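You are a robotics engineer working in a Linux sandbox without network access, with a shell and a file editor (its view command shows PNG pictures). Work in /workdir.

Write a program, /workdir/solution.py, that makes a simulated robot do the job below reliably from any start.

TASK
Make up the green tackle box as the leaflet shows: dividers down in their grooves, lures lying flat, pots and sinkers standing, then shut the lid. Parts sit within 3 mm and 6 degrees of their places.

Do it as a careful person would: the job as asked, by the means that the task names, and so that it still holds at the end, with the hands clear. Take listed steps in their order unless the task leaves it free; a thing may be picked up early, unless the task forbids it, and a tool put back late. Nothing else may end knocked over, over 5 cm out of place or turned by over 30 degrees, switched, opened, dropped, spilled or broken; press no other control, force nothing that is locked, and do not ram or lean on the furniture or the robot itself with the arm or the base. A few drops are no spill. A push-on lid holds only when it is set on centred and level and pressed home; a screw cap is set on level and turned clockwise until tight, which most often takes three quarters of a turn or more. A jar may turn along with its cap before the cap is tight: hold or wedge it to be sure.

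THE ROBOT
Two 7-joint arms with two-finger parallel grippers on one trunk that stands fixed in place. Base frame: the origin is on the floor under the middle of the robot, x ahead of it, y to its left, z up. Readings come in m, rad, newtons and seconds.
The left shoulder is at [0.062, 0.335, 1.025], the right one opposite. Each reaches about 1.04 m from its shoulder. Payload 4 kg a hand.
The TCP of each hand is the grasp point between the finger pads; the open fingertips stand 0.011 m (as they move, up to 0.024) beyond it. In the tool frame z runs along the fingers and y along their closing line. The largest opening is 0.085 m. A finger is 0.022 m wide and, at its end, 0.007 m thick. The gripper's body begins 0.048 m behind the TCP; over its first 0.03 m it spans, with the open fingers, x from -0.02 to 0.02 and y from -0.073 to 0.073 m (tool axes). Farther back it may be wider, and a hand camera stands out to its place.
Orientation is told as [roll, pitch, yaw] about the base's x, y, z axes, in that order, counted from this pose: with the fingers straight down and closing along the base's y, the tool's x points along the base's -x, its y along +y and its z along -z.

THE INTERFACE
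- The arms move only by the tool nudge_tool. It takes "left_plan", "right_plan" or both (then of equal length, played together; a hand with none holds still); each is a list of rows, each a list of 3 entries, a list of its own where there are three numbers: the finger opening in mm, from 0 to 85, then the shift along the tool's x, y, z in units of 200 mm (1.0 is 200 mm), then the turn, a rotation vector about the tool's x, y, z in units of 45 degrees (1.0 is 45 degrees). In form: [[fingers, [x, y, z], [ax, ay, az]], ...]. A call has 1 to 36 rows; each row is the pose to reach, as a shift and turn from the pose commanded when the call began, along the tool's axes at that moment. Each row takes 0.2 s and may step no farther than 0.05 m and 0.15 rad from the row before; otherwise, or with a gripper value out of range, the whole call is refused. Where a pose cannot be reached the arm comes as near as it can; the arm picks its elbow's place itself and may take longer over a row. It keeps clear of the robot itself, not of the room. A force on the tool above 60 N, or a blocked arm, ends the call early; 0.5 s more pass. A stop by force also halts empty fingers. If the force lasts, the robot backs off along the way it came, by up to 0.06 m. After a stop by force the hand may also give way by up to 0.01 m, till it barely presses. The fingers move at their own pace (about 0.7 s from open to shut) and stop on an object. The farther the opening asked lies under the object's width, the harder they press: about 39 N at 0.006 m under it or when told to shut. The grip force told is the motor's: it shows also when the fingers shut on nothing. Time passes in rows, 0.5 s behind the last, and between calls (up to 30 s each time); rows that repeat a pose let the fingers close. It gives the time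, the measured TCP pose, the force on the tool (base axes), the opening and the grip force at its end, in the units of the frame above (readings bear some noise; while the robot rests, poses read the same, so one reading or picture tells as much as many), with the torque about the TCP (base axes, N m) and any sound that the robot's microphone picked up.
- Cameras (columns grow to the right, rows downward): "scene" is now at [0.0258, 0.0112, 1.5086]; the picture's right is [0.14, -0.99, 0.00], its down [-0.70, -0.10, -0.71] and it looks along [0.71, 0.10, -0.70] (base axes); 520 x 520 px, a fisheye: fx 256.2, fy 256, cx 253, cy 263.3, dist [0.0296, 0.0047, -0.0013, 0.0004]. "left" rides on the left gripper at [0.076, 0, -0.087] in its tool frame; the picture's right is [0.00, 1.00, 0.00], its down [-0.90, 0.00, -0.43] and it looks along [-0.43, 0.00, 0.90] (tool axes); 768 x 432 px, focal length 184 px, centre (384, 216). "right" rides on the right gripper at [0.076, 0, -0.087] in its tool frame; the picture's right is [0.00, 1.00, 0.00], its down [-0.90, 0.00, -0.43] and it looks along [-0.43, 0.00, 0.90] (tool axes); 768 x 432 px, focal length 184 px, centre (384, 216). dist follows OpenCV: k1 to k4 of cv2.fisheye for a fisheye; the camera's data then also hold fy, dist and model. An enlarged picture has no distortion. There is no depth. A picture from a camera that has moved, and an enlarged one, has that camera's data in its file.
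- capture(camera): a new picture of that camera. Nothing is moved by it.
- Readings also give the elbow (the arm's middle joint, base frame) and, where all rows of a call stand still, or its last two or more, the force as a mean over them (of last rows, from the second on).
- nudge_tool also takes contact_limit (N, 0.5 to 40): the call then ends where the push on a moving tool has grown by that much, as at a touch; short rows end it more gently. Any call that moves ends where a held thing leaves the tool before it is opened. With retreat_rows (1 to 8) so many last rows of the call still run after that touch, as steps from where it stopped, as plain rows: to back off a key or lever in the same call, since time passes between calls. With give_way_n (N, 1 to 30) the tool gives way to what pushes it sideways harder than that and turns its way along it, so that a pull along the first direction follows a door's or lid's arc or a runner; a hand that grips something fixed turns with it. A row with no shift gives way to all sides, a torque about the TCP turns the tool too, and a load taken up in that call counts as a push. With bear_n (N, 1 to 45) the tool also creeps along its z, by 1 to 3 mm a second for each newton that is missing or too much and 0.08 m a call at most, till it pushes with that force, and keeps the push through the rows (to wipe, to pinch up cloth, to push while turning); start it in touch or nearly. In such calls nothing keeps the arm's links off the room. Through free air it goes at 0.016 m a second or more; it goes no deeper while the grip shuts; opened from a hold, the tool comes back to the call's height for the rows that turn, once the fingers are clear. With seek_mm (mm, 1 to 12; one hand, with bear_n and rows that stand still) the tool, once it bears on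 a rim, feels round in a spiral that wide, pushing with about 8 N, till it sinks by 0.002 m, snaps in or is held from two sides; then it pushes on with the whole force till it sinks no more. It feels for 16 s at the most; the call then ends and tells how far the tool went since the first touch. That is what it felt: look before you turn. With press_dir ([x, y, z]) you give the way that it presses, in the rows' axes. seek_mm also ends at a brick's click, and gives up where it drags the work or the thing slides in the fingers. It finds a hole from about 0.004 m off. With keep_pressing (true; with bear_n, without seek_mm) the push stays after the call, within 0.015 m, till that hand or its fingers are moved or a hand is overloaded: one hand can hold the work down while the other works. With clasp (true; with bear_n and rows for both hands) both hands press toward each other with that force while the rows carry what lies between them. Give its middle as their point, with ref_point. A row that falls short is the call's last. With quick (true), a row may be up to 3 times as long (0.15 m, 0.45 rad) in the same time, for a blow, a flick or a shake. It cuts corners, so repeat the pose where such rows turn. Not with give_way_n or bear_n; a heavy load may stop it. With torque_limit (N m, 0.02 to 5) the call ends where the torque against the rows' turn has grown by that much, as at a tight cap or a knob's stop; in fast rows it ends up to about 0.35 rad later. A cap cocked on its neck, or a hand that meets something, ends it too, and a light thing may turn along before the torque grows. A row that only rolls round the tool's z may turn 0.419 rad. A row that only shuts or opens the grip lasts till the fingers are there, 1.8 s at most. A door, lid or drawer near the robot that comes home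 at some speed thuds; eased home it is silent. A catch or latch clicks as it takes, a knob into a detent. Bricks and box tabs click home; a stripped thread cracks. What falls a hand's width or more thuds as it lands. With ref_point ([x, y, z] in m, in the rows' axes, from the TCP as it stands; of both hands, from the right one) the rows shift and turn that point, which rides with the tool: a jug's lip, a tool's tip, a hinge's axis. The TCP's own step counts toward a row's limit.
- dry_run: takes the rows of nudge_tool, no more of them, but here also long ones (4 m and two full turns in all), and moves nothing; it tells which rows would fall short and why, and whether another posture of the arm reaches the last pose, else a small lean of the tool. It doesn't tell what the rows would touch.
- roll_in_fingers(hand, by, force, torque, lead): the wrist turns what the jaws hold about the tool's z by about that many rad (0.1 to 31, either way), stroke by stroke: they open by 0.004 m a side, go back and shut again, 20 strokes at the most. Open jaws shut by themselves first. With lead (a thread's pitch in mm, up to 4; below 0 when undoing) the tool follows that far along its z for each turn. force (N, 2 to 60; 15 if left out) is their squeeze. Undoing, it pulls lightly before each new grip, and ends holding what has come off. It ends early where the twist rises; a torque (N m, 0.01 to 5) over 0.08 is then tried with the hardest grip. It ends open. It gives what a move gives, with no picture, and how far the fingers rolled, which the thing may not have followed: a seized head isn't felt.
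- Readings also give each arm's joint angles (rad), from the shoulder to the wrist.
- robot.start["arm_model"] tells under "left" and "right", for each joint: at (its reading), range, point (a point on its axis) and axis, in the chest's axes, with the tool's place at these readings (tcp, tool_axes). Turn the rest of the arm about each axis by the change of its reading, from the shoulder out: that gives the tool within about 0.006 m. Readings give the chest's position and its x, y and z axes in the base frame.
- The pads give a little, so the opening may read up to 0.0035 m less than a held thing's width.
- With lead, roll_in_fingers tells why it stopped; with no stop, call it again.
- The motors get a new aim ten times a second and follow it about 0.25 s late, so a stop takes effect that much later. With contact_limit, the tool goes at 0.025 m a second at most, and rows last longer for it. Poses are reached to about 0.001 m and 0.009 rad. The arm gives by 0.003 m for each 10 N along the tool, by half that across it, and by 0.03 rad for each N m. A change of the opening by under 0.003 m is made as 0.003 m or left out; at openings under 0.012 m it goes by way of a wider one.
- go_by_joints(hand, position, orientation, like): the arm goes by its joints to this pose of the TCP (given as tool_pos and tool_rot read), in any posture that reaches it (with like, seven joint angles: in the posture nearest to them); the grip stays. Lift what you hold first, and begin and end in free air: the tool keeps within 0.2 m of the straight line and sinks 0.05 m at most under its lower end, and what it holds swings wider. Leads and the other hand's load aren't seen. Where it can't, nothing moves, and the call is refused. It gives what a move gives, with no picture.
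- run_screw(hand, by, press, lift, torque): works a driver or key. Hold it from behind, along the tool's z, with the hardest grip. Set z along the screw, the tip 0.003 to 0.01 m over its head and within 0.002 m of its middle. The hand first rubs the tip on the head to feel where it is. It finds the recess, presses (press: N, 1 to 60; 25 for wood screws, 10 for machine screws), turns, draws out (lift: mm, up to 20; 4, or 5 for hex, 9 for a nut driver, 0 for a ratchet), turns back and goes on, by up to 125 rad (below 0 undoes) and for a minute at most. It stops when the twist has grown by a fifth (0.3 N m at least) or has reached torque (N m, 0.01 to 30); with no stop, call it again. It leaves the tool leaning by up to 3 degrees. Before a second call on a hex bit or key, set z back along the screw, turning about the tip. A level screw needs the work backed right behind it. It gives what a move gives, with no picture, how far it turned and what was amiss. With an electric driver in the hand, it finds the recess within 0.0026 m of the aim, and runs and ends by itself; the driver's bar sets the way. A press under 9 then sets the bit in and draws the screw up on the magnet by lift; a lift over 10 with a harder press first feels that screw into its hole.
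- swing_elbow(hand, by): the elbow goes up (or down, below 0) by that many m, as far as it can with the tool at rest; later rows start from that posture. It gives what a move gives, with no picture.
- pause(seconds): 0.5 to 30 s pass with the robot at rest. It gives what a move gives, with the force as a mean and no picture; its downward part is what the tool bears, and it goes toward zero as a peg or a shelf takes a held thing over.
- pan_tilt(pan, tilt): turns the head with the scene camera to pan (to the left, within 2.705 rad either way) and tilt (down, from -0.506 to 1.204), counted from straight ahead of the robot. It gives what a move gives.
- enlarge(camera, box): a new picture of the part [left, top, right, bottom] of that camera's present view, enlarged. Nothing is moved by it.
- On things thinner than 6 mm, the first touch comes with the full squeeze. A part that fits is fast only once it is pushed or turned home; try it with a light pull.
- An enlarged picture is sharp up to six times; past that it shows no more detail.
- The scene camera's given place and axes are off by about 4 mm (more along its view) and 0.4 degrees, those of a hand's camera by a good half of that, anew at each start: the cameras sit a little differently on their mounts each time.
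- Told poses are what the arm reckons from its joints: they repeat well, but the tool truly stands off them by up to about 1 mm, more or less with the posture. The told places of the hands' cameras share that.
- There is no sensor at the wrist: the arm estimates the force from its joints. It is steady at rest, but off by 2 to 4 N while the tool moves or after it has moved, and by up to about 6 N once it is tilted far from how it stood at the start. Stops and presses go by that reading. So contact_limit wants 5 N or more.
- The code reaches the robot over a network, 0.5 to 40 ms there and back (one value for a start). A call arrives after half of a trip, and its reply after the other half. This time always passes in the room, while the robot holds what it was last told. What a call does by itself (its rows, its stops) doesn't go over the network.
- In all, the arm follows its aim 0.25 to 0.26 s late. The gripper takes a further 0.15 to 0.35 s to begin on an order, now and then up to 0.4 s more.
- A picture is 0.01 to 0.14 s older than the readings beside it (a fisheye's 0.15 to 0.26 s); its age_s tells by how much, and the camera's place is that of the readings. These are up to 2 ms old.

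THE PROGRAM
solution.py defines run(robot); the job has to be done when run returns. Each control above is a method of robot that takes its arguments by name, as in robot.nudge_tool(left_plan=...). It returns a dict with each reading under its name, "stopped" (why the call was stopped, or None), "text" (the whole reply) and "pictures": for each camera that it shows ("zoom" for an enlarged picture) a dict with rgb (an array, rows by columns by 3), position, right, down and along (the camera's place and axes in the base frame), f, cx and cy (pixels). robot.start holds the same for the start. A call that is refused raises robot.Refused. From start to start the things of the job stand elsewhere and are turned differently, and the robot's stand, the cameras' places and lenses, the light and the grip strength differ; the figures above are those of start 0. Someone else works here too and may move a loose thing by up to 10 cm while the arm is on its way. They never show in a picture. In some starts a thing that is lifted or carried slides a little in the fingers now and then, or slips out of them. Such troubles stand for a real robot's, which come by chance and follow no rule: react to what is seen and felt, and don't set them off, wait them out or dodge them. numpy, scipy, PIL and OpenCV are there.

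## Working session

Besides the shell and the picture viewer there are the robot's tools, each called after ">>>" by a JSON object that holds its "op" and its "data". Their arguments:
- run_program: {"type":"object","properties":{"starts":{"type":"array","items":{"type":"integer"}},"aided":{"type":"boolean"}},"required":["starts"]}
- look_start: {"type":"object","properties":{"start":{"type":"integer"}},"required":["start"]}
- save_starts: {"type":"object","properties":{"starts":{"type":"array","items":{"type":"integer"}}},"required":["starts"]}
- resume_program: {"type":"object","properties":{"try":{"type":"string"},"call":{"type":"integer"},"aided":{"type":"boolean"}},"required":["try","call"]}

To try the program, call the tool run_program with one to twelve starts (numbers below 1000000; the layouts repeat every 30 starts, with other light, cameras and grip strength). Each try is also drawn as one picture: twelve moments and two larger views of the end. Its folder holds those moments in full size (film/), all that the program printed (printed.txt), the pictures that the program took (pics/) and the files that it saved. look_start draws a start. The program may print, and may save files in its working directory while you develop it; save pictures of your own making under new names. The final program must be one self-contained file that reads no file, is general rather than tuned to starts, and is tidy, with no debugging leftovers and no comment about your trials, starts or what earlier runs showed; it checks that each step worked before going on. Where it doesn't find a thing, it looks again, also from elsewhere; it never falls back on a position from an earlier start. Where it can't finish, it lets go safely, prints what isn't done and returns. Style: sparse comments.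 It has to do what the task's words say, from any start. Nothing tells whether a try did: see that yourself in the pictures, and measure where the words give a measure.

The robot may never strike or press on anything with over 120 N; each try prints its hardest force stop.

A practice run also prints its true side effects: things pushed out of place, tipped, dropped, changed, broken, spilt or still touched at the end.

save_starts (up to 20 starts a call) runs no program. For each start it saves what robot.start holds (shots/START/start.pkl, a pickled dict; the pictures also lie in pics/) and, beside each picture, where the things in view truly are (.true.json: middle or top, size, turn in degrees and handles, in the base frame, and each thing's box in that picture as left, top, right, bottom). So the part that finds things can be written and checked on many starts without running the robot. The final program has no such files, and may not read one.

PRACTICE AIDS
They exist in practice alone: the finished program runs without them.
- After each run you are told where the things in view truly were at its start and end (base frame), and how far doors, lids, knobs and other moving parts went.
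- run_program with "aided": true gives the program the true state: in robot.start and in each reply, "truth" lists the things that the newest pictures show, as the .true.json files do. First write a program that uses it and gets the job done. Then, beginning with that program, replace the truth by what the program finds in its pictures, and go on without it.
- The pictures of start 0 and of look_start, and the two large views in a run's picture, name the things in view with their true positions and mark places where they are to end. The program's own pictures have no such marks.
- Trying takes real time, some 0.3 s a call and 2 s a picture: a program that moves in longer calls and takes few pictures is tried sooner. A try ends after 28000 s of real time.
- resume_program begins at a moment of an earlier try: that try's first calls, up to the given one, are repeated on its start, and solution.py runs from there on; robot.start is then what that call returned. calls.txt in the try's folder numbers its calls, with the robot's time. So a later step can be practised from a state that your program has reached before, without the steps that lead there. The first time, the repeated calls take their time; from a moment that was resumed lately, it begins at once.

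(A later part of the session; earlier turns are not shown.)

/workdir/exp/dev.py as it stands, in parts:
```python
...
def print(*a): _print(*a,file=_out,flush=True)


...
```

>>> {"op": "run_program", "data": {"starts": [309,311,305,307,303,310,300,306], "aided": true}}

```text
start 309: the program ran to its end; ended at 203 s after 214 calls; force stops 0; side effects: none; picture: runs/075_start309/film.png
truly, at the start (base frame, m): green tackle box middle [0.575, 0.03, 0.757], turned -90.0 degrees; box divider middle [0.408, 0.437, 0.761], turned -80.0 degrees; box divider middle [0.414, 0.403, 0.761], turned -80.0 degrees; box divider middle [0.42, 0.37, 0.761], turned -80.0 degrees; box divider middle [0.426, 0.336, 0.761], turned -80.0 degrees; box divider middle [0.432, 0.303, 0.761], turned -80.0 degrees; box divider middle [0.438, 0.269, 0.761], turned -80.0 degrees; green minnow lure middle [0.576, 0.495, 0.748], turned 66.0 degrees; white popper lure middle [0.541, 0.401, 0.748], turned 142.0 degrees; orange crank lure middle [0.635, 0.229, 0.748], turned -82.0 degrees; yellow shot pot middle [0.462, 0.045, 0.753], turned 35.0 degrees; blue swivel pot middle [0.503, -0.162, 0.753], turned 29.0 degrees; red bead pot middle [0.474, -0.301, 0.753], turned -140.0 degrees; bell sinker middle [0.46, -0.022, 0.753], turned 89.0 degrees; bell sinker middle [0.575, -0.155, 0.753], turned 149.0 degrees; bell sinker middle [0.554, -0.334, 0.753], turned 72.0 degrees
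truly, at the end (base frame, m): green tackle box middle [0.575, 0.03, 0.757], turned -90.0 degrees; box divider middle [0.408, 0.437, 0.761], turned -80.0 degrees; box divider middle [0.414, 0.403, 0.761], turned -80.0 degrees; box divider middle [0.42, 0.37, 0.761], turned -80.0 degrees; box divider middle [0.426, 0.336, 0.761], turned -80.0 degrees; box divider middle [0.432, 0.303, 0.761], turned -80.0 degrees; box divider middle [0.438, 0.269, 0.761], turned -80.0 degrees; green minnow lure middle [0.576, 0.495, 0.748], turned 66.0 degrees; white popper lure middle [0.542, 0.4, 0.748], turned 137.0 degrees; orange crank lure middle [0.635, 0.229, 0.748], turned -82.0 degrees; yellow shot pot middle [0.462, 0.045, 0.753], turned 35.0 degrees; blue swivel pot middle [0.503, -0.162, 0.753], turned 29.0 degrees; red bead pot middle [0.474, -0.301, 0.753], turned -140.0 degrees; bell sinker middle [0.46, -0.022, 0.753], turned 89.0 degrees; bell sinker middle [0.575, -0.155, 0.753], turned 149.0 degrees; bell sinker middle [0.554, -0.334, 0.753], turned 72.0 degrees

start 311: the program ran to its end; ended at 394 s after 464 calls; force stops 0; side effects: none; picture: runs/075_start311/film.png
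truly, at the start (base frame, m): green tackle box middle [0.609, 0.071, 0.757], turned 128.0 degrees; box divider middle [0.449, 0.44, 0.761], turned -90.0 degrees; box divider middle [0.449, 0.406, 0.761], turned -90.0 degrees; box divider middle [0.449, 0.372, 0.761], turned -90.0 degrees; box divider middle [0.449, 0.338, 0.761], turned -90.0 degrees; box divider middle [0.45, 0.304, 0.761], turned -90.0 degrees; box divider middle [0.45, 0.27, 0.761], turned -90.0 degrees; green minnow lure middle [0.594, 0.454, 0.748], turned 27.0 degrees; white popper lure middle [0.597, 0.287, 0.748], turned 76.0 degrees; orange crank lure middle [0.68, 0.3, 0.748], turned -78.0 degrees; yellow shot pot middle [0.822, -0.015, 0.753], turned 19.0 degrees; blue swivel pot middle [0.439, -0.21, 0.753], turned -48.0 degrees; red bead pot middle [0.427, -0.116, 0.753], turned 6.0 degrees; bell sinker middle [0.568, -0.141, 0.753], turned 139.0 degrees; bell sinker middle [0.688, -0.118, 0.753], turned -101.0 degrees; bell sinker middle [0.452, -0.274, 0.753], turned -142.0 degrees
truly, at the end (base frame, m): green tackle box middle [0.609, 0.071, 0.757], turned 128.0 degrees; box divider middle [0.449, 0.44, 0.761], turned -90.0 degrees; box divider middle [0.449, 0.406, 0.761], turned -90.0 degrees; box divider middle [0.449, 0.372, 0.761], turned -90.0 degrees; box divider middle [0.449, 0.338, 0.761], turned -90.0 degrees; box divider middle [0.45, 0.304, 0.761], turned -90.0 degrees; box divider middle [0.45, 0.27, 0.761], turned -90.0 degrees; green minnow lure middle [0.574, 0.455, 0.748], turned 18.0 degrees; white popper lure middle [0.593, 0.286, 0.748], turned 70.0 degrees; orange crank lure middle [0.68, 0.3, 0.748], turned -78.0 degrees; yellow shot pot middle [0.822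, -0.015, 0.753], turned 19.0 degrees; blue swivel pot middle [0.439, -0.21, 0.753], turned -48.0 degrees; red bead pot middle [0.427, -0.116, 0.753], turned 6.0 degrees; bell sinker middle [0.568, -0.141, 0.753], turned 139.0 degrees; bell sinker middle [0.688, -0.118, 0.753], turned -101.0 degrees; bell sinker middle [0.452, -0.274, 0.753], turned -142.0 degrees

start 305: the program ran to its end; ended at 411 s after 441 calls; force stops 0; side effects: none; picture: runs/075_start305/film.png
truly, at the start (base frame, m): green tackle box middle [0.507, 0.006, 0.757], turned -7.0 degrees; box divider middle [0.38, 0.426, 0.761], turned -71.0 degrees; box divider middle [0.391, 0.394, 0.761], turned -71.0 degrees; box divider middle [0.402, 0.362, 0.761], turned -71.0 degrees; box divider middle [0.413, 0.329, 0.761], turned -71.0 degrees; box divider middle [0.424, 0.297, 0.761], turned -71.0 degrees; box divider middle [0.434, 0.265, 0.761], turned -71.0 degrees; green minnow lure middle [0.6, 0.219, 0.748], turned 173.0 degrees; white popper lure middle [0.633, 0.329, 0.748], turned -37.0 degrees; orange crank lure middle [0.544, 0.262, 0.748], turned 2.0 degrees; yellow shot pot middle [0.352, -0.223, 0.753], turned 70.0 degrees; blue swivel pot middle [0.447, -0.24, 0.753], turned -115.0 degrees; red bead pot middle [0.458, -0.158, 0.753], turned -8.0 degrees; bell sinker middle [0.465, -0.112, 0.753], turned 170.0 degrees; bell sinker middle [0.435, -0.322, 0.753], turned -124.0 degrees; bell sinker middle [0.359, -0.15, 0.753], turned 1.0 degrees
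truly, at the end (base frame, m): green tackle box middle [0.507, 0.006, 0.757], turned -7.0 degrees; box divider middle [0.38, 0.426, 0.761], turned -71.0 degrees; box divider middle [0.391, 0.394, 0.761], turned -71.0 degrees; box divider middle [0.402, 0.362, 0.761], turned -71.0 degrees; box divider middle [0.413, 0.329, 0.761], turned -71.0 degrees; box divider middle [0.424, 0.297, 0.761], turned -71.0 degrees; box divider middle [0.434, 0.265, 0.761], turned -71.0 degrees; green minnow lure middle [0.602, 0.216, 0.748], turned 170.0 degrees; white popper lure middle [0.625, 0.328, 0.748], turned -40.0 degrees; orange crank lure middle [0.544, 0.262, 0.748], turned 2.0 degrees; yellow shot pot middle [0.352, -0.223, 0.753], turned 70.0 degrees; blue swivel pot middle [0.447, -0.24, 0.753], turned -115.0 degrees; red bead pot middle [0.458, -0.158, 0.753], turned -8.0 degrees; bell sinker middle [0.465, -0.112, 0.753], turned 170.0 degrees; bell sinker middle [0.435, -0.322, 0.753], turned -124.0 degrees; bell sinker middle [0.359, -0.15, 0.753], turned 1.0 degrees

start 307: the program ran to its end; ended at 355 s after 402 calls; force stops 0; side effects: none; picture: runs/075_start307/film.png
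truly, at the start (base frame, m): green tackle box middle [0.619, -0.059, 0.757], turned -106.0 degrees; box divider middle [0.464, 0.26, 0.761], turned -94.0 degrees; box divider middle [0.462, 0.226, 0.761], turned -94.0 degrees; box divider middle [0.459, 0.192, 0.761], turned -94.0 degrees; box divider middle [0.457, 0.158, 0.761], turned -94.0 degrees; box divider middle [0.454, 0.124, 0.761], turned -94.0 degrees; box divider middle [0.452, 0.09, 0.761], turned -94.0 degrees; green minnow lure middle [0.667, 0.185, 0.748], turned 84.0 degrees; white popper lure middle [0.626, 0.4, 0.748], turned 38.0 degrees; orange crank lure middle [0.549, 0.193, 0.748], turned 120.0 degrees; yellow shot pot middle [0.702, -0.24, 0.753], turned -62.0 degrees; blue swivel pot middle [0.559, -0.296, 0.753], turned -166.0 degrees; red bead pot middle [0.74, -0.332, 0.753], turned -134.0 degrees; bell sinker middle [0.457, -0.276, 0.753], turned -63.0 degrees; bell sinker middle [0.396, 0.048, 0.753], turned -31.0 degrees; bell sinker middle [0.396, -0.312, 0.753], turned -13.0 degrees
truly, at the end (base frame, m): green tackle box middle [0.619, -0.059, 0.757], turned -106.0 degrees; box divider middle [0.464, 0.26, 0.761], turned -94.0 degrees; box divider middle [0.462, 0.226, 0.761], turned -94.0 degrees; box divider middle [0.459, 0.192, 0.761], turned -94.0 degrees; box divider middle [0.457, 0.158, 0.761], turned -94.0 degrees; box divider middle [0.454, 0.124, 0.761], turned -94.0 degrees; box divider middle [0.452, 0.09, 0.761], turned -94.0 degrees; green minnow lure middle [0.666, 0.185, 0.748], turned 80.0 degrees; white popper lure middle [0.603, 0.401, 0.748], turned 35.0 degrees; orange crank lure middle [0.549, 0.193, 0.748], turned 120.0 degrees; yellow shot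 pot middle [0.702, -0.24, 0.753], turned -62.0 degrees; blue swivel pot middle [0.559, -0.296, 0.753], turned -166.0 degrees; red bead pot middle [0.74, -0.332, 0.753], turned -134.0 degrees; bell sinker middle [0.457, -0.276, 0.753], turned -63.0 degrees; bell sinker middle [0.396, 0.048, 0.753], turned -31.0 degrees; bell sinker middle [0.396, -0.312, 0.753], turned -13.0 degrees

start 303: the program ran to its end; ended at 385 s after 469 calls; force stops 0; side effects: none; picture: runs/075_start303/film.png
truly, at the start (base frame, m): green tackle box middle [0.482, -0.056, 0.757], turned -129.0 degrees; box divider middle [0.465, 0.375, 0.761], turned -83.0 degrees; box divider middle [0.469, 0.341, 0.761], turned -83.0 degrees; box divider middle [0.474, 0.308, 0.761], turned -83.0 degrees; box divider middle [0.478, 0.274, 0.761], turned -83.0 degrees; box divider middle [0.482, 0.24, 0.761], turned -83.0 degrees; box divider middle [0.487, 0.207, 0.761], turned -83.0 degrees; green minnow lure middle [0.577, 0.25, 0.748], turned -151.0 degrees; white popper lure middle [0.379, 0.167, 0.748], turned -179.0 degrees; orange crank lure middle [0.388, 0.404, 0.748], turned 93.0 degrees; yellow shot pot middle [0.662, -0.032, 0.753], turned -57.0 degrees; blue swivel pot middle [0.531, -0.29, 0.753], turned 88.0 degrees; red bead pot middle [0.433, -0.307, 0.753], turned -26.0 degrees; bell sinker middle [0.437, -0.248, 0.753], turned -145.0 degrees; bell sinker middle [0.645, 0.016, 0.753], turned 54.0 degrees; bell sinker middle [0.634, -0.251, 0.753], turned -33.0 degrees
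truly, at the end (base frame, m): green tackle box middle [0.482, -0.056, 0.757], turned -129.0 degrees; box divider middle [0.465, 0.375, 0.761], turned -83.0 degrees; box divider middle [0.469, 0.341, 0.761], turned -83.0 degrees; box divider middle [0.474, 0.308, 0.761], turned -83.0 degrees; box divider middle [0.478, 0.274, 0.761], turned -83.0 degrees; box divider middle [0.482, 0.24, 0.761], turned -83.0 degrees; box divider middle [0.487, 0.207, 0.761], turned -83.0 degrees; green minnow lure middle [0.579, 0.251, 0.748], turned -154.0 degrees; white popper lure middle [0.391, 0.164, 0.748], turned 180.0 degrees; orange crank lure middle [0.388, 0.404, 0.748], turned 93.0 degrees; yellow shot pot middle [0.662, -0.032, 0.753], turned -57.0 degrees; blue swivel pot middle [0.531, -0.29, 0.753], turned 88.0 degrees; red bead pot middle [0.433, -0.307, 0.753], turned -26.0 degrees; bell sinker middle [0.437, -0.248, 0.753], turned -145.0 degrees; bell sinker middle [0.645, 0.016, 0.753], turned 54.0 degrees; bell sinker middle [0.634, -0.251, 0.753], turned -33.0 degrees

start 310: the program ran to its end; ended at 470 s after 532 calls; force stops 0; side effects: none; picture: runs/075_start310/film.png
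truly, at the start (base frame, m): green tackle box middle [0.432, 0.087, 0.757], turned -49.0 degrees; box divider middle [0.39, 0.43, 0.761], turned -97.0 degrees; box divider middle [0.386, 0.396, 0.761], turned -97.0 degrees; box divider middle [0.381, 0.363, 0.761], turned -97.0 degrees; box divider middle [0.377, 0.329, 0.761], turned -97.0 degrees; box divider middle [0.372, 0.295, 0.761], turned -97.0 degrees; box divider middle [0.368, 0.261, 0.761], turned -97.0 degrees; green minnow lure middle [0.406, 0.492, 0.748], turned -152.0 degrees; white popper lure middle [0.54, 0.438, 0.748], turned -20.0 degrees; orange crank lure middle [0.52, 0.288, 0.748], turned 1.0 degrees; yellow shot pot middle [0.41, -0.114, 0.753], turned -138.0 degrees; blue swivel pot middle [0.344, -0.365, 0.753], turned -68.0 degrees; red bead pot middle [0.601, -0.18, 0.753], turned -7.0 degrees; bell sinker middle [0.552, -0.117, 0.753], turned 149.0 degrees; bell sinker middle [0.34, -0.255, 0.753], turned 99.0 degrees; bell sinker middle [0.522, -0.238, 0.753], turned -59.0 degrees
truly, at the end (base frame, m): green tackle box middle [0.432, 0.087, 0.757], turned -49.0 degrees; box divider middle [0.39, 0.43, 0.761], turned -97.0 degrees; box divider middle [0.386, 0.396, 0.761], turned -97.0 degrees; box divider middle [0.381, 0.363, 0.761], turned -97.0 degrees; box divider middle [0.377, 0.329, 0.761], turned -97.0 degrees; box divider middle [0.372, 0.295, 0.761], turned -97.0 degrees; box divider middle [0.368, 0.261, 0.761], turned -97.0 degrees; green minnow lure middle [0.407, 0.492, 0.748], turned -159.0 degrees; white popper lure middle [0.532, 0.44, 0.748], turned -28.0 degrees; orange crank lure middle [0.52, 0.288, 0.748], turned 1.0 degrees; yellow shot pot middle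 [0.41, -0.114, 0.753], turned -138.0 degrees; blue swivel pot middle [0.344, -0.365, 0.753], turned -68.0 degrees; red bead pot middle [0.601, -0.18, 0.753], turned -7.0 degrees; bell sinker middle [0.552, -0.117, 0.753], turned 149.0 degrees; bell sinker middle [0.34, -0.255, 0.753], turned 99.0 degrees; bell sinker middle [0.522, -0.238, 0.753], turned -59.0 degrees

start 300: the program ran to its end; ended at 425 s after 445 calls; force stops 0; side effects: none; picture: runs/075_start300/film.png
truly, at the start (base frame, m): green tackle box middle [0.657, 0.117, 0.757], turned -129.0 degrees; box divider middle [0.478, 0.464, 0.761], turned -98.0 degrees; box divider middle [0.473, 0.43, 0.761], turned -98.0 degrees; box divider middle [0.468, 0.397, 0.761], turned -98.0 degrees; box divider middle [0.463, 0.363, 0.761], turned -98.0 degrees; box divider middle [0.459, 0.329, 0.761], turned -98.0 degrees; box divider middle [0.454, 0.296, 0.761], turned -98.0 degrees; green minnow lure middle [0.586, 0.337, 0.748], turned -15.0 degrees; white popper lure middle [0.591, 0.497, 0.748], turned -43.0 degrees; orange crank lure middle [0.677, 0.458, 0.748], turned 148.0 degrees; yellow shot pot middle [0.708, -0.286, 0.753], turned -88.0 degrees; blue swivel pot middle [0.699, -0.2, 0.753], turned 10.0 degrees; red bead pot middle [0.566, -0.145, 0.753], turned -104.0 degrees; bell sinker middle [0.462, 0.075, 0.753], turned 171.0 degrees; bell sinker middle [0.455, -0.043, 0.753], turned 18.0 degrees; bell sinker middle [0.58, -0.071, 0.753], turned 3.0 degrees
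truly, at the end (base frame, m): green tackle box middle [0.657, 0.117, 0.757], turned -129.0 degrees; box divider middle [0.478, 0.464, 0.761], turned -98.0 degrees; box divider middle [0.473, 0.43, 0.761], turned -98.0 degrees; box divider middle [0.468, 0.397, 0.761], turned -98.0 degrees; box divider middle [0.463, 0.363, 0.761], turned -98.0 degrees; box divider middle [0.459, 0.329, 0.761], turned -98.0 degrees; box divider middle [0.454, 0.296, 0.761], turned -98.0 degrees; green minnow lure middle [0.585, 0.338, 0.748], turned -18.0 degrees; white popper lure middle [0.579, 0.496, 0.748], turned -48.0 degrees; orange crank lure middle [0.677, 0.458, 0.748], turned 148.0 degrees; yellow shot pot middle [0.708, -0.286, 0.753], turned -88.0 degrees; blue swivel pot middle [0.699, -0.2, 0.753], turned 10.0 degrees; red bead pot middle [0.566, -0.145, 0.753], turned -104.0 degrees; bell sinker middle [0.462, 0.075, 0.753], turned 171.0 degrees; bell sinker middle [0.455, -0.043, 0.753], turned 18.0 degrees; bell sinker middle [0.58, -0.071, 0.753], turned 3.0 degrees

start 306: the program ran to its end; ended at 355 s after 375 calls; force stops 0; side effects: none; picture: runs/075_start306/film.png
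truly, at the start (base frame, m): green tackle box middle [0.444, -0.05, 0.757], turned -173.0 degrees; box divider middle [0.32, 0.363, 0.761], turned -91.0 degrees; box divider middle [0.319, 0.329, 0.761], turned -91.0 degrees; box divider middle [0.319, 0.295, 0.761], turned -91.0 degrees; box divider middle [0.318, 0.261, 0.761], turned -91.0 degrees; box divider middle [0.317, 0.227, 0.761], turned -91.0 degrees; box divider middle [0.317, 0.193, 0.761], turned -91.0 degrees; green minnow lure middle [0.412, 0.143, 0.748], turned -132.0 degrees; white popper lure middle [0.491, 0.332, 0.748], turned 38.0 degrees; orange crank lure middle [0.48, 0.145, 0.748], turned -94.0 degrees; yellow shot pot middle [0.624, -0.162, 0.753], turned 148.0 degrees; blue swivel pot middle [0.258, -0.006, 0.753], turned 141.0 degrees; red bead pot middle [0.369, -0.249, 0.753], turned -30.0 degrees; bell sinker middle [0.557, -0.346, 0.753], turned -21.0 degrees; bell sinker middle [0.335, -0.17, 0.753], turned -174.0 degrees; bell sinker middle [0.491, -0.15, 0.753], turned 30.0 degrees
truly, at the end (base frame, m): green tackle box middle [0.444, -0.05, 0.757], turned -173.0 degrees; box divider middle [0.32, 0.363, 0.761], turned -91.0 degrees; box divider middle [0.319, 0.329, 0.761], turned -91.0 degrees; box divider middle [0.319, 0.295, 0.761], turned -91.0 degrees; box divider middle [0.318, 0.261, 0.761], turned -91.0 degrees; box divider middle [0.317, 0.227, 0.761], turned -91.0 degrees; box divider middle [0.317, 0.193, 0.761], turned -91.0 degrees; green minnow lure middle [0.413, 0.145, 0.748], turned -134.0 degrees; white popper lure middle [0.487, 0.33, 0.748], turned 35.0 degrees; orange crank lure middle [0.48, 0.145, 0.748], turned -94.0 degrees; yellow shot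 pot middle [0.624, -0.162, 0.753], turned 148.0 degrees; blue swivel pot middle [0.258, -0.006, 0.753], turned 141.0 degrees; red bead pot middle [0.369, -0.249, 0.753], turned -30.0 degrees; bell sinker middle [0.557, -0.346, 0.753], turned -21.0 degrees; bell sinker middle [0.335, -0.17, 0.753], turned -174.0 degrees; bell sinker middle [0.491, -0.15, 0.753], turned 30.0 degrees
```

```bash
cd /workdir; grep -c "no knock" runs/075_*/log.txt | tr '\n' ' '; cat > t122.py <<'E'
import glob,numpy as np,sys
R=[]
for f in glob.glob(f'runs/{sys.argv[1]}_*/log.txt'):
    for l in open(f):
        if l.startswith('S '):
            p=l.split(); R.append(dict(run=f[14:17],v=p[1],kind=p[2],r0=float(p[4]),touch=int(p[6]),z=float(p[8]),f=float(p[10]),k=int(p[12]),r1=float(p[14]),t1=int(p[16]),wy=float(p[18]),wz=float(p[19]),dy=float(p[21]),dz=float(p[22]),out=int(p[24]),gone=float(p[27])))
for v in sorted({r['v'] for r in R}):
    S=[r for r in R if r['v']==v]; G=[r for r in S if abs(r['r1'])<3]
    print(v,len(S),np.mean([r['out']<6 for r in S]).round(2),'reached',len(G),np.mean([r['out']<6 for r in G]).round(2),'drift',np.std([r['dy'] for r in S]).round(2))
for r in sorted(R,key=lambda r:(r['v'],r['r1'])): print(r['v'],r['run'],r['kind'],f"r1 {r['r1']:5.1f} t{r['t1']:<2} z{r['z']:4.1f} f{r['f']:4.1f} w{r['wy']:5.2f} {r['wz']:4.1f} d{r['dy']:5.2f} g{r['gone']:4.1f}",'OK' if r['out']<6 else r['out'])
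E
python t122.py 075
```

```text
runs/075_start300/log.txt:9 runs/075_start303/log.txt:2 runs/075_start305/log.txt:7 runs/075_start306/log.txt:16 runs/075_start307/log.txt:9 runs/075_start309/log.txt:6 runs/075_start310/log.txt:0 runs/075_start311/log.txt:2 A 50 0.42 reached 28 0.71 drift 0.51
B 49 0.35 reached 27 0.63 drift 0.67
C 46 0.57 reached 31 0.84 drift 0.44
D 44 0.45 reached 31 0.65 drift 0.52
A 306 g r1 -21.1 t20 z-0.4 f 1.6 w-0.94 -0.6 d-0.14 g-9.0 25
A 310 g r1 -20.0 t19 z-0.2 f 3.8 w 0.17 -0.5 d 0.45 g-9.0 25
A 303 g r1 -14.5 t12 z 0.0 f 1.8 w-0.41 -0.1 d-0.18 g-9.0 12
A 311 g r1 -13.9 t15 z 0.0 f 3.3 w-0.52  0.1 d-0.19 g-9.0 25
A 309 w r1 -13.3 t12 z-0.1 f 3.0 w 0.08 -0.6 d 0.64 g-9.0 25
A 306 w r1 -11.9 t11 z-0.3 f 1.0 w 0.10 -0.3 d 0.14 g-9.0 11
A 307 w r1 -11.5 t11 z-0.2 f 3.1 w-1.14 -0.3 d-0.61 g-9.0 11
A 307 w r1 -11.5 t11 z 0.2 f 2.5 w-0.16 -0.3 d 0.20 g-9.0 11
A 311 g r1 -11.3 t11 z-0.3 f 1.5 w-0.51  0.3 d 0.26 g-9.0 11
A 303 w r1 -11.3 t11 z-0.1 f 2.4 w 0.31 -0.1 d 0.25 g-9.0 11
A 303 w r1 -11.2 t11 z 0.2 f 2.6 w-0.29  0.5 d-0.30 g-9.0 11
A 310 w r1 -10.9 t9  z 0.1 f 2.0 w 0.33 -0.1 d 0.32 g-9.0 11
A 303 w r1 -10.9 t11 z 0.3 f 3.1 w-0.12  0.3 d 0.08 g-9.0 11
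A 305 w r1  -9.8 t8  z-0.8 f 3.1 w 0.37 -0.6 d 0.31 g-9.0 11
A 305 g r1  -9.0 t11 z-0.1 f 1.1 w 0.62 -0.1 d 0.46 g-9.0 11
A 300 w r1  -7.5 t5  z-0.2 f 1.1 w 0.55 -0.2 d 0.24 g-9.0 25
A 305 g r1  -7.5 t4  z-0.5 f 3.4 w-0.09 -0.3 d 0.27 g-9.0 25
A 303 w r1  -5.4 t22 z-1.0 f 3.0 w-0.52 -1.2 d 0.06 g 2.1 25
A 307 w r1  -5.2 t22 z-0.8 f 3.6 w 1.15 -1.2 d 1.61 g 4.5 25
A 311 g r1  -4.3 t3  z-1.3 f 0.6 w-0.15 -1.0 d 0.34 g-5.6 25
A 303 g r1  -3.3 t1  z 0.1 f 2.3 w-0.90  0.1 d-0.10 g-9.0 OK
A 307 g r1  -3.3 t0  z 0.0 f 3.1 w-0.96 -0.6 d-0.40 g-6.3 25
A 307 w r1  -2.4 t20 z-0.6 f 1.6 w 0.28 -1.4 d 1.34 g 3.3 25
A 307 g r1  -2.4 t2  z 0.8 f 2.6 w-1.47 -0.1 d-0.43 g-9.0 OK
A 309 w r1  -2.2 t0  z-0.5 f 4.8 w-0.67 -0.4 d 0.49 g-3.9 25
A 300 g r1  -1.8 t2  z-0.5 f 3.3 w 0.29 -0.5 d-0.32 g-3.4 OK
A 311 w r1  -1.6 t1  z-0.3 f 3.0 w-0.43 -1.0 d 0.57 g-3.5 11
A 311 w r1  -1.3 t2  z-0.1 f 1.8 w-0.59 -0.2 d 0.42 g-8.1 25
A 310 w r1  -1.3 t2  z-0.9 f 1.8 w-0.23 -0.7 d-0.49 g-3.9 OK
A 311 w r1  -1.2 t1  z-0.7 f 0.9 w-0.48 -0.7 d 0.14 g-3.8 25
A 306 w r1  -0.8 t2  z-0.9 f 3.2 w 0.34 -0.6 d 0.16 g-3.5 OK
A 305 w r1  -0.7 t3  z-0.8 f 3.0 w-0.64 -0.5 d-0.22 g-5.2 OK
A 311 w r1  -0.6 t2  z-0.2 f 1.5 w-1.50 -0.5 d-0.42 g-7.3 OK
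A 303 g r1  -0.6 t2  z-0.5 f 2.2 w 0.30 -0.7 d-0.04 g-4.4 OK
A 310 g r1  -0.4 t2  z-0.4 f 3.6 w-0.14 -0.5 d 0.72 g-7.6 OK
A 306 g r1  -0.3 t3  z-0.7 f 2.9 w 0.26 -0.6 d 0.78 g-7.2 OK
A 310 w r1  -0.2 t3  z 0.1 f 2.7 w 0.45 -0.0 d 0.36 g-7.9 OK
A 300 g r1  -0.2 t3  z 0.1 f 3.0 w-0.91  0.1 d-0.37 g-8.8 OK
A 310 w r1  -0.1 t3  z 0.1 f 2.1 w-0.24  0.2 d 0.09 g-7.9 OK
A 300 w r1  -0.1 t3  z-0.4 f 3.2 w-0.08 -0.6 d-0.03 g-4.7 OK
A 305 w r1  -0.1 t3  z-0.2 f 3.2 w-0.38  0.0 d 0.19 g-7.6 OK
A 305 g r1  -0.1 t2  z-0.1 f 3.1 w-0.65 -0.3 d-0.16 g-8.1 OK
A 300 w r1   0.1 t3  z-0.3 f 2.4 w-0.01 -0.8 d-0.11 g-5.2 OK
A 305 g r1   0.3 t2  z-0.9 f 3.8 w-0.45 -0.8 d 0.04 g-4.3 OK
A 310 g r1   0.4 t3  z-0.4 f 1.5 w 0.53 -0.3 d 1.06 g-7.3 25
A 300 w r1   0.7 t3  z-0.5 f 0.8 w 1.17 -0.7 d 0.62 g-4.0 OK
A 310 g r1   1.0 t3  z-0.6 f 1.1 w-0.88 -0.6 d-0.17 g-5.5 OK
A 303 g r1   1.0 t3  z-0.3 f 0.6 w-0.10 -0.8 d-0.85 g-5.3 OK
A 311 g r1   1.3 t13 z-0.9 f 1.6 w 0.24 -0.9 d 1.49 g 0.9 25
A 309 w r1   1.5 t3  z-0.6 f 6.2 w 1.78 -4.4 d 0.90 g-5.9 25
B 311 g r1 -28.0 t30 z-0.3 f 1.3 w 0.12 -1.7 d 0.19 g 4.2 25
B 303 g r1 -20.9 t25 z-0.1 f 2.2 w 0.13 -1.2 d-0.31 g-9.0 25
B 306 g r1 -14.0 t11 z 0.1 f 4.7 w-1.36 -0.2 d 0.64 g-9.0 11
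B 303 g r1 -13.8 t12 z 0.2 f 1.0 w 0.12 -0.1 d-0.28 g-9.0 11
B 307 w r1 -13.7 t13 z 0.2 f 2.8 w-0.14 -0.1 d 0.27 g-9.0 25
B 307 g r1 -13.5 t12 z 0.4 f 0.7 w-0.27  0.0 d 0.53 g-9.0 11
B 310 g r1 -13.4 t11 z 0.0 f 2.9 w-0.14 -0.1 d-0.08 g-9.0 11
B 307 g r1 -13.1 t10 z-0.1 f 4.0 w-0.71 -0.6 d 0.24 g-9.0 11
B 300 w r1 -12.9 t11 z-0.1 f 2.5 w 0.17 -0.6 d-0.45 g-9.0 11
B 309 w r1 -12.5 t11 z-0.2 f 1.0 w-0.28 -0.3 d 0.64 g-9.0 11
B 311 w r1 -12.2 t10 z-0.2 f 2.2 w-1.66 -0.2 d 1.64 g-9.0 25
B 309 w r1 -12.2 t11 z-0.1 f 2.9 w-0.16 -0.5 d-0.05 g-9.0 11
B 307 w r1 -12.0 t11 z 0.1 f 1.4 w-1.42 -0.1 d 2.23 g-9.0 11
B 303 w r1 -11.1 t11 z 0.2 f 4.2 w-0.89  0.0 d 1.20 g-9.0 11
B 305 g r1 -10.4 t7  z-0.2 f 1.7 w 0.01  0.1 d 0.12 g-8.9 25
B 311 g r1 -10.2 t12 z-0.3 f 3.8 w-0.87 -0.3 d 0.35 g-9.0 11
B 309 w r1 -10.2 t9  z-0.1 f-0.7 w-0.60 -0.3 d 0.14 g-9.0 11
B 310 g r1  -9.8 t7  z 0.1 f 2.8 w-0.59 -0.2 d 0.05 g-9.0 25
B 305 g r1  -9.6 t11 z-0.3 f 1.9 w-1.22 -0.4 d 1.21 g-9.0 11
B 311 w r1  -9.0 t8  z 0.0 f 4.3 w-1.12  0.0 d 1.04 g-9.0 11
B 311 g r1  -8.9 t26 z-0.5 f 4.9 w 0.87 -4.5 d 0.97 g 4.7 25
B 307 w r1  -3.7 t21 z-0.9 f 2.1 w 0.09 -1.5 d 1.64 g 3.4 25
B 310 w r1  -2.2 t1  z-0.7 f 3.1 w-0.43 -0.6 d-0.09 g-4.2 OK
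B 300 g r1  -2.0 t1  z-0.8 f 3.8 w 0.42 -0.8 d-0.82 g-4.8 OK
B 305 w r1  -2.0 t1  z-1.2 f 2.6 w-0.59 -0.9 d 0.30 g-3.8 OK
B 306 g r1  -1.7 t2  z-0.9 f 3.5 w-0.54 -0.9 d 0.64 g-3.8 OK
B 311 w r1  -1.4 t1  z-0.3 f 2.5 w-0.99 -0.5 d 1.20 g-7.4 11
B 310 w r1  -1.3 t2  z-0.6 f 2.5 w-0.01 -0.6 d 0.01 g-3.6 OK
B 310 g r1  -1.3 t2  z-0.1 f 1.3 w-1.28  0.0 d 0.68 g-7.9 25
B 310 w r1  -0.9 t2  z-0.8 f 2.7 w-0.02 -0.8 d 0.40 g-4.4 OK
B 303 g r1  -0.8 t1  z-0.5 f 2.1 w-0.40 -0.4 d-0.48 g-5.3 OK
B 306 w r1  -0.7 t2  z-1.0 f 4.6 w-0.90 -0.6 d 0.59 g-4.7 25
B 310 w r1  -0.6 t3  z 0.0 f 2.9 w 0.22  0.0 d-0.15 g-7.9 OK
B 300 w r1  -0.6 t2  z-0.6 f 3.3 w-0.18 -0.7 d 0.15 g-3.9 OK
B 311 w r1  -0.5 t2  z-0.4 f 3.1 w-1.01 -0.5 d 1.57 g-4.6 25
B 300 w r1  -0.5 t2  z-0.4 f 2.1 w 0.57 -0.7 d-0.03 g-3.8 OK
B 300 w r1  -0.5 t2  z 0.1 f 0.9 w 0.53  0.0 d-0.14 g-7.9 OK
B 305 w r1  -0.5 t3  z-1.0 f 6.2 w-1.18 -4.2 d-0.58 g-5.5 OK
B 303 w r1  -0.5 t18 z-1.0 f 2.8 w 0.71 -1.0 d-0.21 g 1.5 25
B 303 g r1  -0.5 t2  z-0.7 f 2.3 w 0.07 -0.8 d-0.31 g-3.7 OK
B 300 g r1   0.1 t3  z-0.6 f 2.1 w-0.38 -0.7 d-0.46 g-6.7 OK
B 305 w r1   0.1 t3  z-1.0 f 1.2 w 0.36 -0.6 d-0.21 g-3.7 OK
B 307 w r1   0.1 t16 z-0.8 f 0.8 w 0.16 -0.9 d 1.09 g 1.6 25
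B 311 g r1   0.5 t18 z-1.2 f 2.4 w 0.29 -1.2 d 0.57 g 1.4 25
B 305 g r1   0.6 t3  z-0.7 f 1.7 w-0.96 -0.6 d 0.39 g-4.9 25
B 303 w r1   0.6 t12 z-1.2 f 1.6 w 1.16 -1.0 d-0.02 g 0.8 11
B 303 w r1   0.7 t20 z-1.0 f 3.8 w 0.21 -1.4 d 0.13 g 1.8 25
B 310 g r1   1.0 t3  z-0.3 f 2.7 w-0.13 -0.8 d 1.37 g-4.5 OK
B 306 w r1   1.1 t3  z-0.8 f 3.9 w 0.90 -0.5 d-0.47 g-4.0 OK
C 305 g r1 -14.4 t11 z-0.1 f 2.6 w-1.04 -0.3 d 0.06 g-9.0 11
C 310 g r1 -14.0 t12 z 0.2 f 3.9 w 0.36 -0.1 d 0.05 g-9.0 11
C 305 g r1 -11.6 t9  z-0.2 f 1.4 w-0.16 -0.2 d 0.04 g-9.0 11
C 311 g r1 -11.5 t12 z-0.3 f 4.4 w-0.93 -0.4 d 0.04 g-9.0 11
C 311 g r1 -11.4 t12 z-0.2 f 3.8 w 0.49 -0.2 d 0.15 g-9.0 11
C 303 w r1 -11.3 t11 z 0.2 f 3.2 w-0.52  0.3 d-0.11 g-9.0 11
C 306 w r1 -11.2 t10 z-0.6 f 2.5 w-1.32 -0.3 d-0.56 g-9.0 25
C 311 w r1 -10.7 t9  z 0.0 f 2.7 w-0.81 -0.1 d 0.19 g-9.0 25
C 307 w r1 -10.3 t10 z 0.2 f 2.5 w-0.85  0.2 d-0.11 g-9.0 11
C 310 g r1  -9.5 t7  z-0.1 f 3.0 w-0.90 -0.1 d-0.33 g-9.0 25
C 307 w r1  -9.5 t9  z 0.2 f 2.2 w-1.56  0.6 d-1.20 g-9.0 11
C 303 g r1  -8.4 t12 z 0.1 f 2.1 w-0.46 -0.5 d 0.31 g-9.0 25
C 303 g r1  -1.2 t1  z-0.3 f 2.4 w 0.07 -0.8 d-0.42 g-4.4 OK
C 307 g r1  -1.1 t2  z-0.4 f 2.4 w-1.06 -0.6 d 0.11 g-3.8 OK
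C 300 w r1  -0.9 t2  z-0.5 f 4.1 w-0.79 -0.5 d-0.05 g-4.6 OK
C 300 g r1  -0.7 t3  z-0.6 f 2.5 w-0.11 -0.7 d-0.17 g-3.7 OK
C 303 g r1  -0.7 t2  z-0.6 f 3.0 w 0.56 -0.8 d 0.08 g-3.9 OK
C 307 w r1  -0.6 t18 z-0.8 f 1.3 w 0.61 -1.1 d 1.26 g 2.9 25
C 310 w r1  -0.5 t3  z 0.1 f 3.4 w 0.69  0.2 d 0.22 g-8.2 OK
C 307 g r1  -0.5 t2  z-0.2 f 2.3 w-0.56 -0.5 d-0.16 g-3.9 OK
C 306 w r1  -0.4 t2  z-0.9 f 1.0 w 0.30 -0.7 d 0.34 g-4.2 25
C 311 w r1  -0.3 t3  z-0.6 f 2.5 w 0.13 -0.5 d 0.67 g-3.7 OK
C 310 w r1  -0.2 t3  z 0.0 f 2.0 w-0.15  0.1 d 0.09 g-8.2 OK
C 305 w r1  -0.2 t3  z-1.1 f 3.5 w-0.25 -0.7 d-0.14 g-4.4 OK
C 310 w r1  -0.1 t3  z 0.3 f 1.5 w-1.02  0.1 d 0.19 g-8.2 OK
C 310 w r1  -0.0 t3  z 0.0 f 2.0 w 0.19  0.3 d 0.44 g-8.2 OK
C 306 g r1   0.0 t3  z-1.2 f 2.0 w 0.02 -0.7 d-0.06 g-4.9 OK
C 306 g r1   0.1 t3  z-0.9 f-0.2 w 1.09 -0.3 d 0.52 g-4.0 OK
C 300 g r1   0.1 t4  z-0.7 f 1.1 w-0.31 -0.9 d-0.23 g-6.3 OK
C 303 w r1   0.1 t12 z-0.9 f 3.6 w 0.19 -0.7 d-0.03 g-0.0 11
C 300 w r1   0.3 t3  z-0.8 f 0.7 w 1.09 -0.8 d 0.85 g-2.9 OK
C 305 w r1   0.3 t3  z-0.5 f 2.5 w-0.50 -0.5 d 0.03 g-8.0 OK
C 303 w r1   0.3 t12 z-1.0 f 3.2 w 0.24 -0.7 d 0.65 g 0.3 11
C 300 g r1   0.5 t3  z-0.4 f 1.9 w-0.20 -0.4 d-0.08 g-8.0 OK
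C 305 w r1   0.7 t4  z-1.1 f 1.7 w-0.57 -0.9 d-0.30 g-4.8 OK
C 310 g r1   0.8 t3  z-0.4 f 3.5 w-0.79 -0.4 d-0.30 g-7.3 OK
C 305 g r1   0.8 t3  z-1.0 f 2.2 w-0.57 -0.8 d-0.34 g-4.7 OK
C 310 g r1   0.9 t3  z-0.8 f 4.2 w 0.13 -0.8 d-0.11 g-3.9 OK
C 309 w r1   0.9 t3  z-0.6 f 1.4 w-0.83 -0.6 d 0.17 g-4.5 OK
C 309 w r1   1.0 t3  z-0.4 f 2.1 w-0.91 -0.9 d-0.55 g-4.8 OK
C 311 w r1   1.1 t3  z-0.6 f 3.2 w-0.33 -0.5 d-0.21 g-4.5 OK
C 300 w r1   1.1 t4  z-0.5 f 2.4 w-0.29 -0.9 d 0.01 g-4.8 OK
C 303 w r1   2.1 t11 z-0.1 f 3.0 w-0.01 -0.0 d 0.11 g-2.4 11
C 311 g r1   3.3 t13 z-0.2 f 3.6 w 0.50 -0.1 d 0.93 g-2.2 25
C 307 w r1   8.7 t29 z 0.4 f 1.2 w-0.28 -1.2 d 0.55 g 8.9 25
C 311 g r1  11.0 t30 z-0.2 f 2.1 w 0.89 -1.4 d 1.04 g 8.8 25
D 305 g r1 -19.2 t23 z 0.1 f 3.5 w-0.40 -0.4 d 0.56 g-9.0 25
D 310 g r1 -13.4 t11 z 0.2 f 2.8 w-1.40 -0.0 d-0.32 g-9.0 11
D 303 g r1 -13.0 t11 z 0.0 f 3.1 w-1.04 -0.3 d 0.13 g-9.0 25
D 306 g r1 -12.2 t8  z-0.4 f 2.8 w-0.03 -0.4 d 0.40 g-9.0 25
D 300 w r1 -12.1 t11 z-0.4 f-0.8 w-0.23  0.1 d 0.27 g-9.0 11
D 311 g r1 -11.8 t12 z-0.1 f-0.1 w-0.18 -0.3 d 0.18 g-9.0 11
D 307 w r1 -11.7 t11 z-0.2 f 1.8 w-0.98  0.0 d-0.97 g-9.0 11
D 307 w r1 -11.7 t11 z-0.2 f 1.6 w-0.40 -0.4 d 0.21 g-9.0 11
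D 306 w r1 -11.6 t10 z-0.6 f 2.2 w 0.13 -0.7 d 0.48 g-9.0 25
D 311 g r1 -11.4 t11 z-0.3 f 2.3 w-0.29 -0.2 d 0.47 g-9.0 11
D 303 g r1 -10.5 t13 z-0.2 f 2.7 w-0.33 -0.8 d 0.12 g-9.0 11
D 300 g r1  -7.0 t5  z 0.3 f 0.7 w-0.98  0.0 d 0.26 g-9.0 25
D 311 g r1  -4.5 t4  z-1.1 f 2.8 w 0.31 -0.7 d 0.57 g-9.0 25
D 311 g r1  -2.5 t19 z-1.0 f 3.7 w-0.30 -0.9 d 0.10 g 1.7 25
D 307 w r1  -1.3 t16 z-0.6 f 1.4 w-0.47 -1.3 d 0.68 g 1.3 25
D 311 w r1  -1.1 t1  z-0.5 f 2.4 w-1.45 -0.8 d-0.74 g-4.5 25
D 309 w r1  -1.1 t0  z-0.4 f 0.4 w-1.05 -0.8 d-0.23 g-3.9 25
D 300 g r1  -1.0 t2  z-0.7 f 1.9 w-0.41 -1.0 d-0.19 g-4.0 OK
D 303 w r1  -0.9 t17 z-1.1 f 2.1 w-1.07 -1.3 d-0.75 g 0.0 25
D 310 w r1  -0.8 t3  z 0.0 f 2.9 w 0.46  0.4 d 0.19 g-8.2 OK
D 310 w r1  -0.6 t3  z-0.8 f 2.8 w-0.34 -1.0 d-0.82 g-4.3 OK
D 311 w r1  -0.5 t2  z-0.7 f 0.3 w-0.04 -0.5 d 0.22 g-5.3 25
D 310 w r1  -0.4 t3  z-0.7 f 2.4 w-0.03 -0.6 d 0.23 g-2.2 OK
D 310 w r1  -0.4 t3  z-0.6 f 2.6 w-1.11 -0.5 d-0.30 g-5.1 OK
D 303 g r1  -0.2 t2  z-0.7 f 1.2 w-0.03 -1.0 d 0.13 g-3.9 OK
D 305 w r1   0.0 t3  z-1.2 f 2.6 w-1.03 -0.3 d-0.31 g-4.0 OK
D 305 g r1   0.1 t3  z-0.8 f 3.3 w-0.88 -0.6 d-0.92 g-5.1 OK
D 307 w r1   0.1 t15 z-0.9 f 0.8 w 0.71 -1.0 d 1.17 g 1.3 25
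D 306 g r1   0.3 t3  z-1.1 f 1.8 w-0.22 -0.6 d-1.37 g-4.0 OK
D 300 w r1   0.4 t3  z 0.0 f 3.1 w 0.73 -0.1 d 0.25 g-8.1 OK
D 311 w r1   0.5 t3  z 0.1 f 2.6 w-0.91 -0.4 d 0.72 g-7.0 OK
D 306 w r1   0.5 t3  z-0.4 f 0.7 w-0.47 -0.2 d 0.29 g-8.2 OK
D 303 w r1   0.5 t29 z-1.0 f 2.8 w 0.56 -2.3 d 0.27 g 3.8 25
D 307 g r1   0.6 t3  z-0.5 f 1.4 w 0.14 -0.7 d 0.38 g-2.9 25
D 310 g r1   0.7 t3  z-0.5 f 3.2 w-0.09 -0.8 d-0.10 g-5.2 OK
D 310 g r1   0.7 t3  z-0.7 f 3.2 w 0.09 -0.7 d-0.02 g-5.3 OK
D 300 w r1   0.8 t4  z-0.4 f 3.0 w 0.52 -0.6 d 0.03 g-4.2 OK
D 305 w r1   0.8 t4  z-1.0 f 1.4 w-0.33 -0.6 d-0.69 g-4.9 OK
D 309 w r1   0.9 t3  z-0.3 f 3.8 w-0.43 -0.5 d-0.29 g-5.2 OK
D 305 g r1   0.9 t3  z-0.6 f 1.5 w 0.12 -0.6 d-0.32 g-6.9 OK
D 310 g r1   1.0 t3  z-0.2 f 4.2 w-0.02 -0.3 d 0.61 g-7.5 OK
D 305 g r1   1.1 t3  z-0.9 f 2.4 w-0.32 -0.8 d-0.67 g-4.4 OK
D 303 w r1   1.1 t12 z-1.0 f 2.6 w-0.67 -0.9 d 0.36 g 0.2 11
D 303 w r1   2.9 t21 z-1.1 f 2.4 w 0.19 -1.5 d 0.05 g 3.0 25
```

```bash
cd /workdir && grep -h "^S " runs/075_*/log.txt | awk '$5>0 {print $2,$3,"r0",$5,"r1",$15,"t",$17,"gone",$28,"out",$25,"est",$26}' | head -40; echo; grep -h "^S " runs/075_*/log.txt | awk '{k=$25" "int($26/3+100.5)*3-300; c[k]++} END{for(k in c) print k, c[k]}' | sort -n -k1 -k2 | tr '\n' ';'; echo; grep -B1 -h " roll " runs/075_*/log.txt | grep -v "^--" | paste - - | awk '{t=$(NF-2); k=t" "int($NF/4+100.5)*4-400; c[k]++} END{for(k in c) print k, c[k]}' | sed 's/^t//' | sort -n -k1 -k2 | awk '{printf "t%s e%s:%s  ", $1,$2,$3}'
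```

```text
3 0 78;3 3 6;11 -15 15;11 -12 31;12 -15 1;25 -27 25;25 -24 24;25 -21 9;
t0 e-4:17  t0 e0:2  t1 e-4:12  t1 e0:12  t1 e12:1  t1 e16:1  t1 e20:1  t2 e-4:12  t2 e0:30  t2 e8:1  t2 e12:3  t2 e16:3  t3 e-4:11  t3 e0:214  t3 e4:1  t3 e8:1  t3 e12:2  t3 e16:1  t3 e20:1  t3 e28:1  t4 e-8:6  t4 e-4:5  t4 e0:9  t4 e4:1  t4 e12:2  t4 e16:1  t5 e-8:4  t5 e-4:1  t5 e4:1  t5 e12:1  t6 e-8:7  t6 e4:2  t6 e8:2  t6 e12:1  t6 e24:2  t7 e-12:2  t7 e-8:8  t7 e4:1  t8 e-12:4  t8 e-8:6  t8 e4:2  t9 e-12:12  t9 e-8:2  t9 e-4:1  t9 e4:2  t9 e8:1  t10 e-12:21  t10 e-8:3  t10 e0:1  t10 e4:1  t11 e-20:1  t11 e-16:24  t11 e-12:100  t11 e-8:3  t11 e-4:1  t11 e4:3  t11 e8:1  t11 e12:2  t11 e28:1  t12 e-16:2  t12 e-12:10  t12 e-8:2  t12 e0:4  t12 e4:1  t13 e-12:3  t13 e0:1  t13 e4:3  t13 e8:4  t14 e-16:2  t14 e-12:1  t14 e4:3  t15 e-12:1  t15 e0:1  t15 e4:1  t15 e8:1  t15 e12:1  t16 e-16:2  t16 e-12:1  t16 e0:2  t16 e4:1  t16 e8:1  t17 e-4:1  t17 e0:2  t17 e12:1  t18 e0:3  t19 e-20:2  t19 e-4:1  t20 e-20:1  t20 e-4:3  t20 e0:1  t20 e16:1  t21 e-20:1  t21 e-4:1  t21 e4:1  t21 e8:1  t22 e-4:2  t22 e16:1  t23 e-20:2  t23 e-8:1  t24 e0:1  t25 e-28:45  t25 e-24:50  t25 e-20:9  t25 e-16:2  t25 e-4:1  t26 e-8:1  t27 e8:1  t27 e12:1  t29 e0:1  t29 e8:3  t30 e-28:1  t30 e8:1  t30 e12:2  
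```

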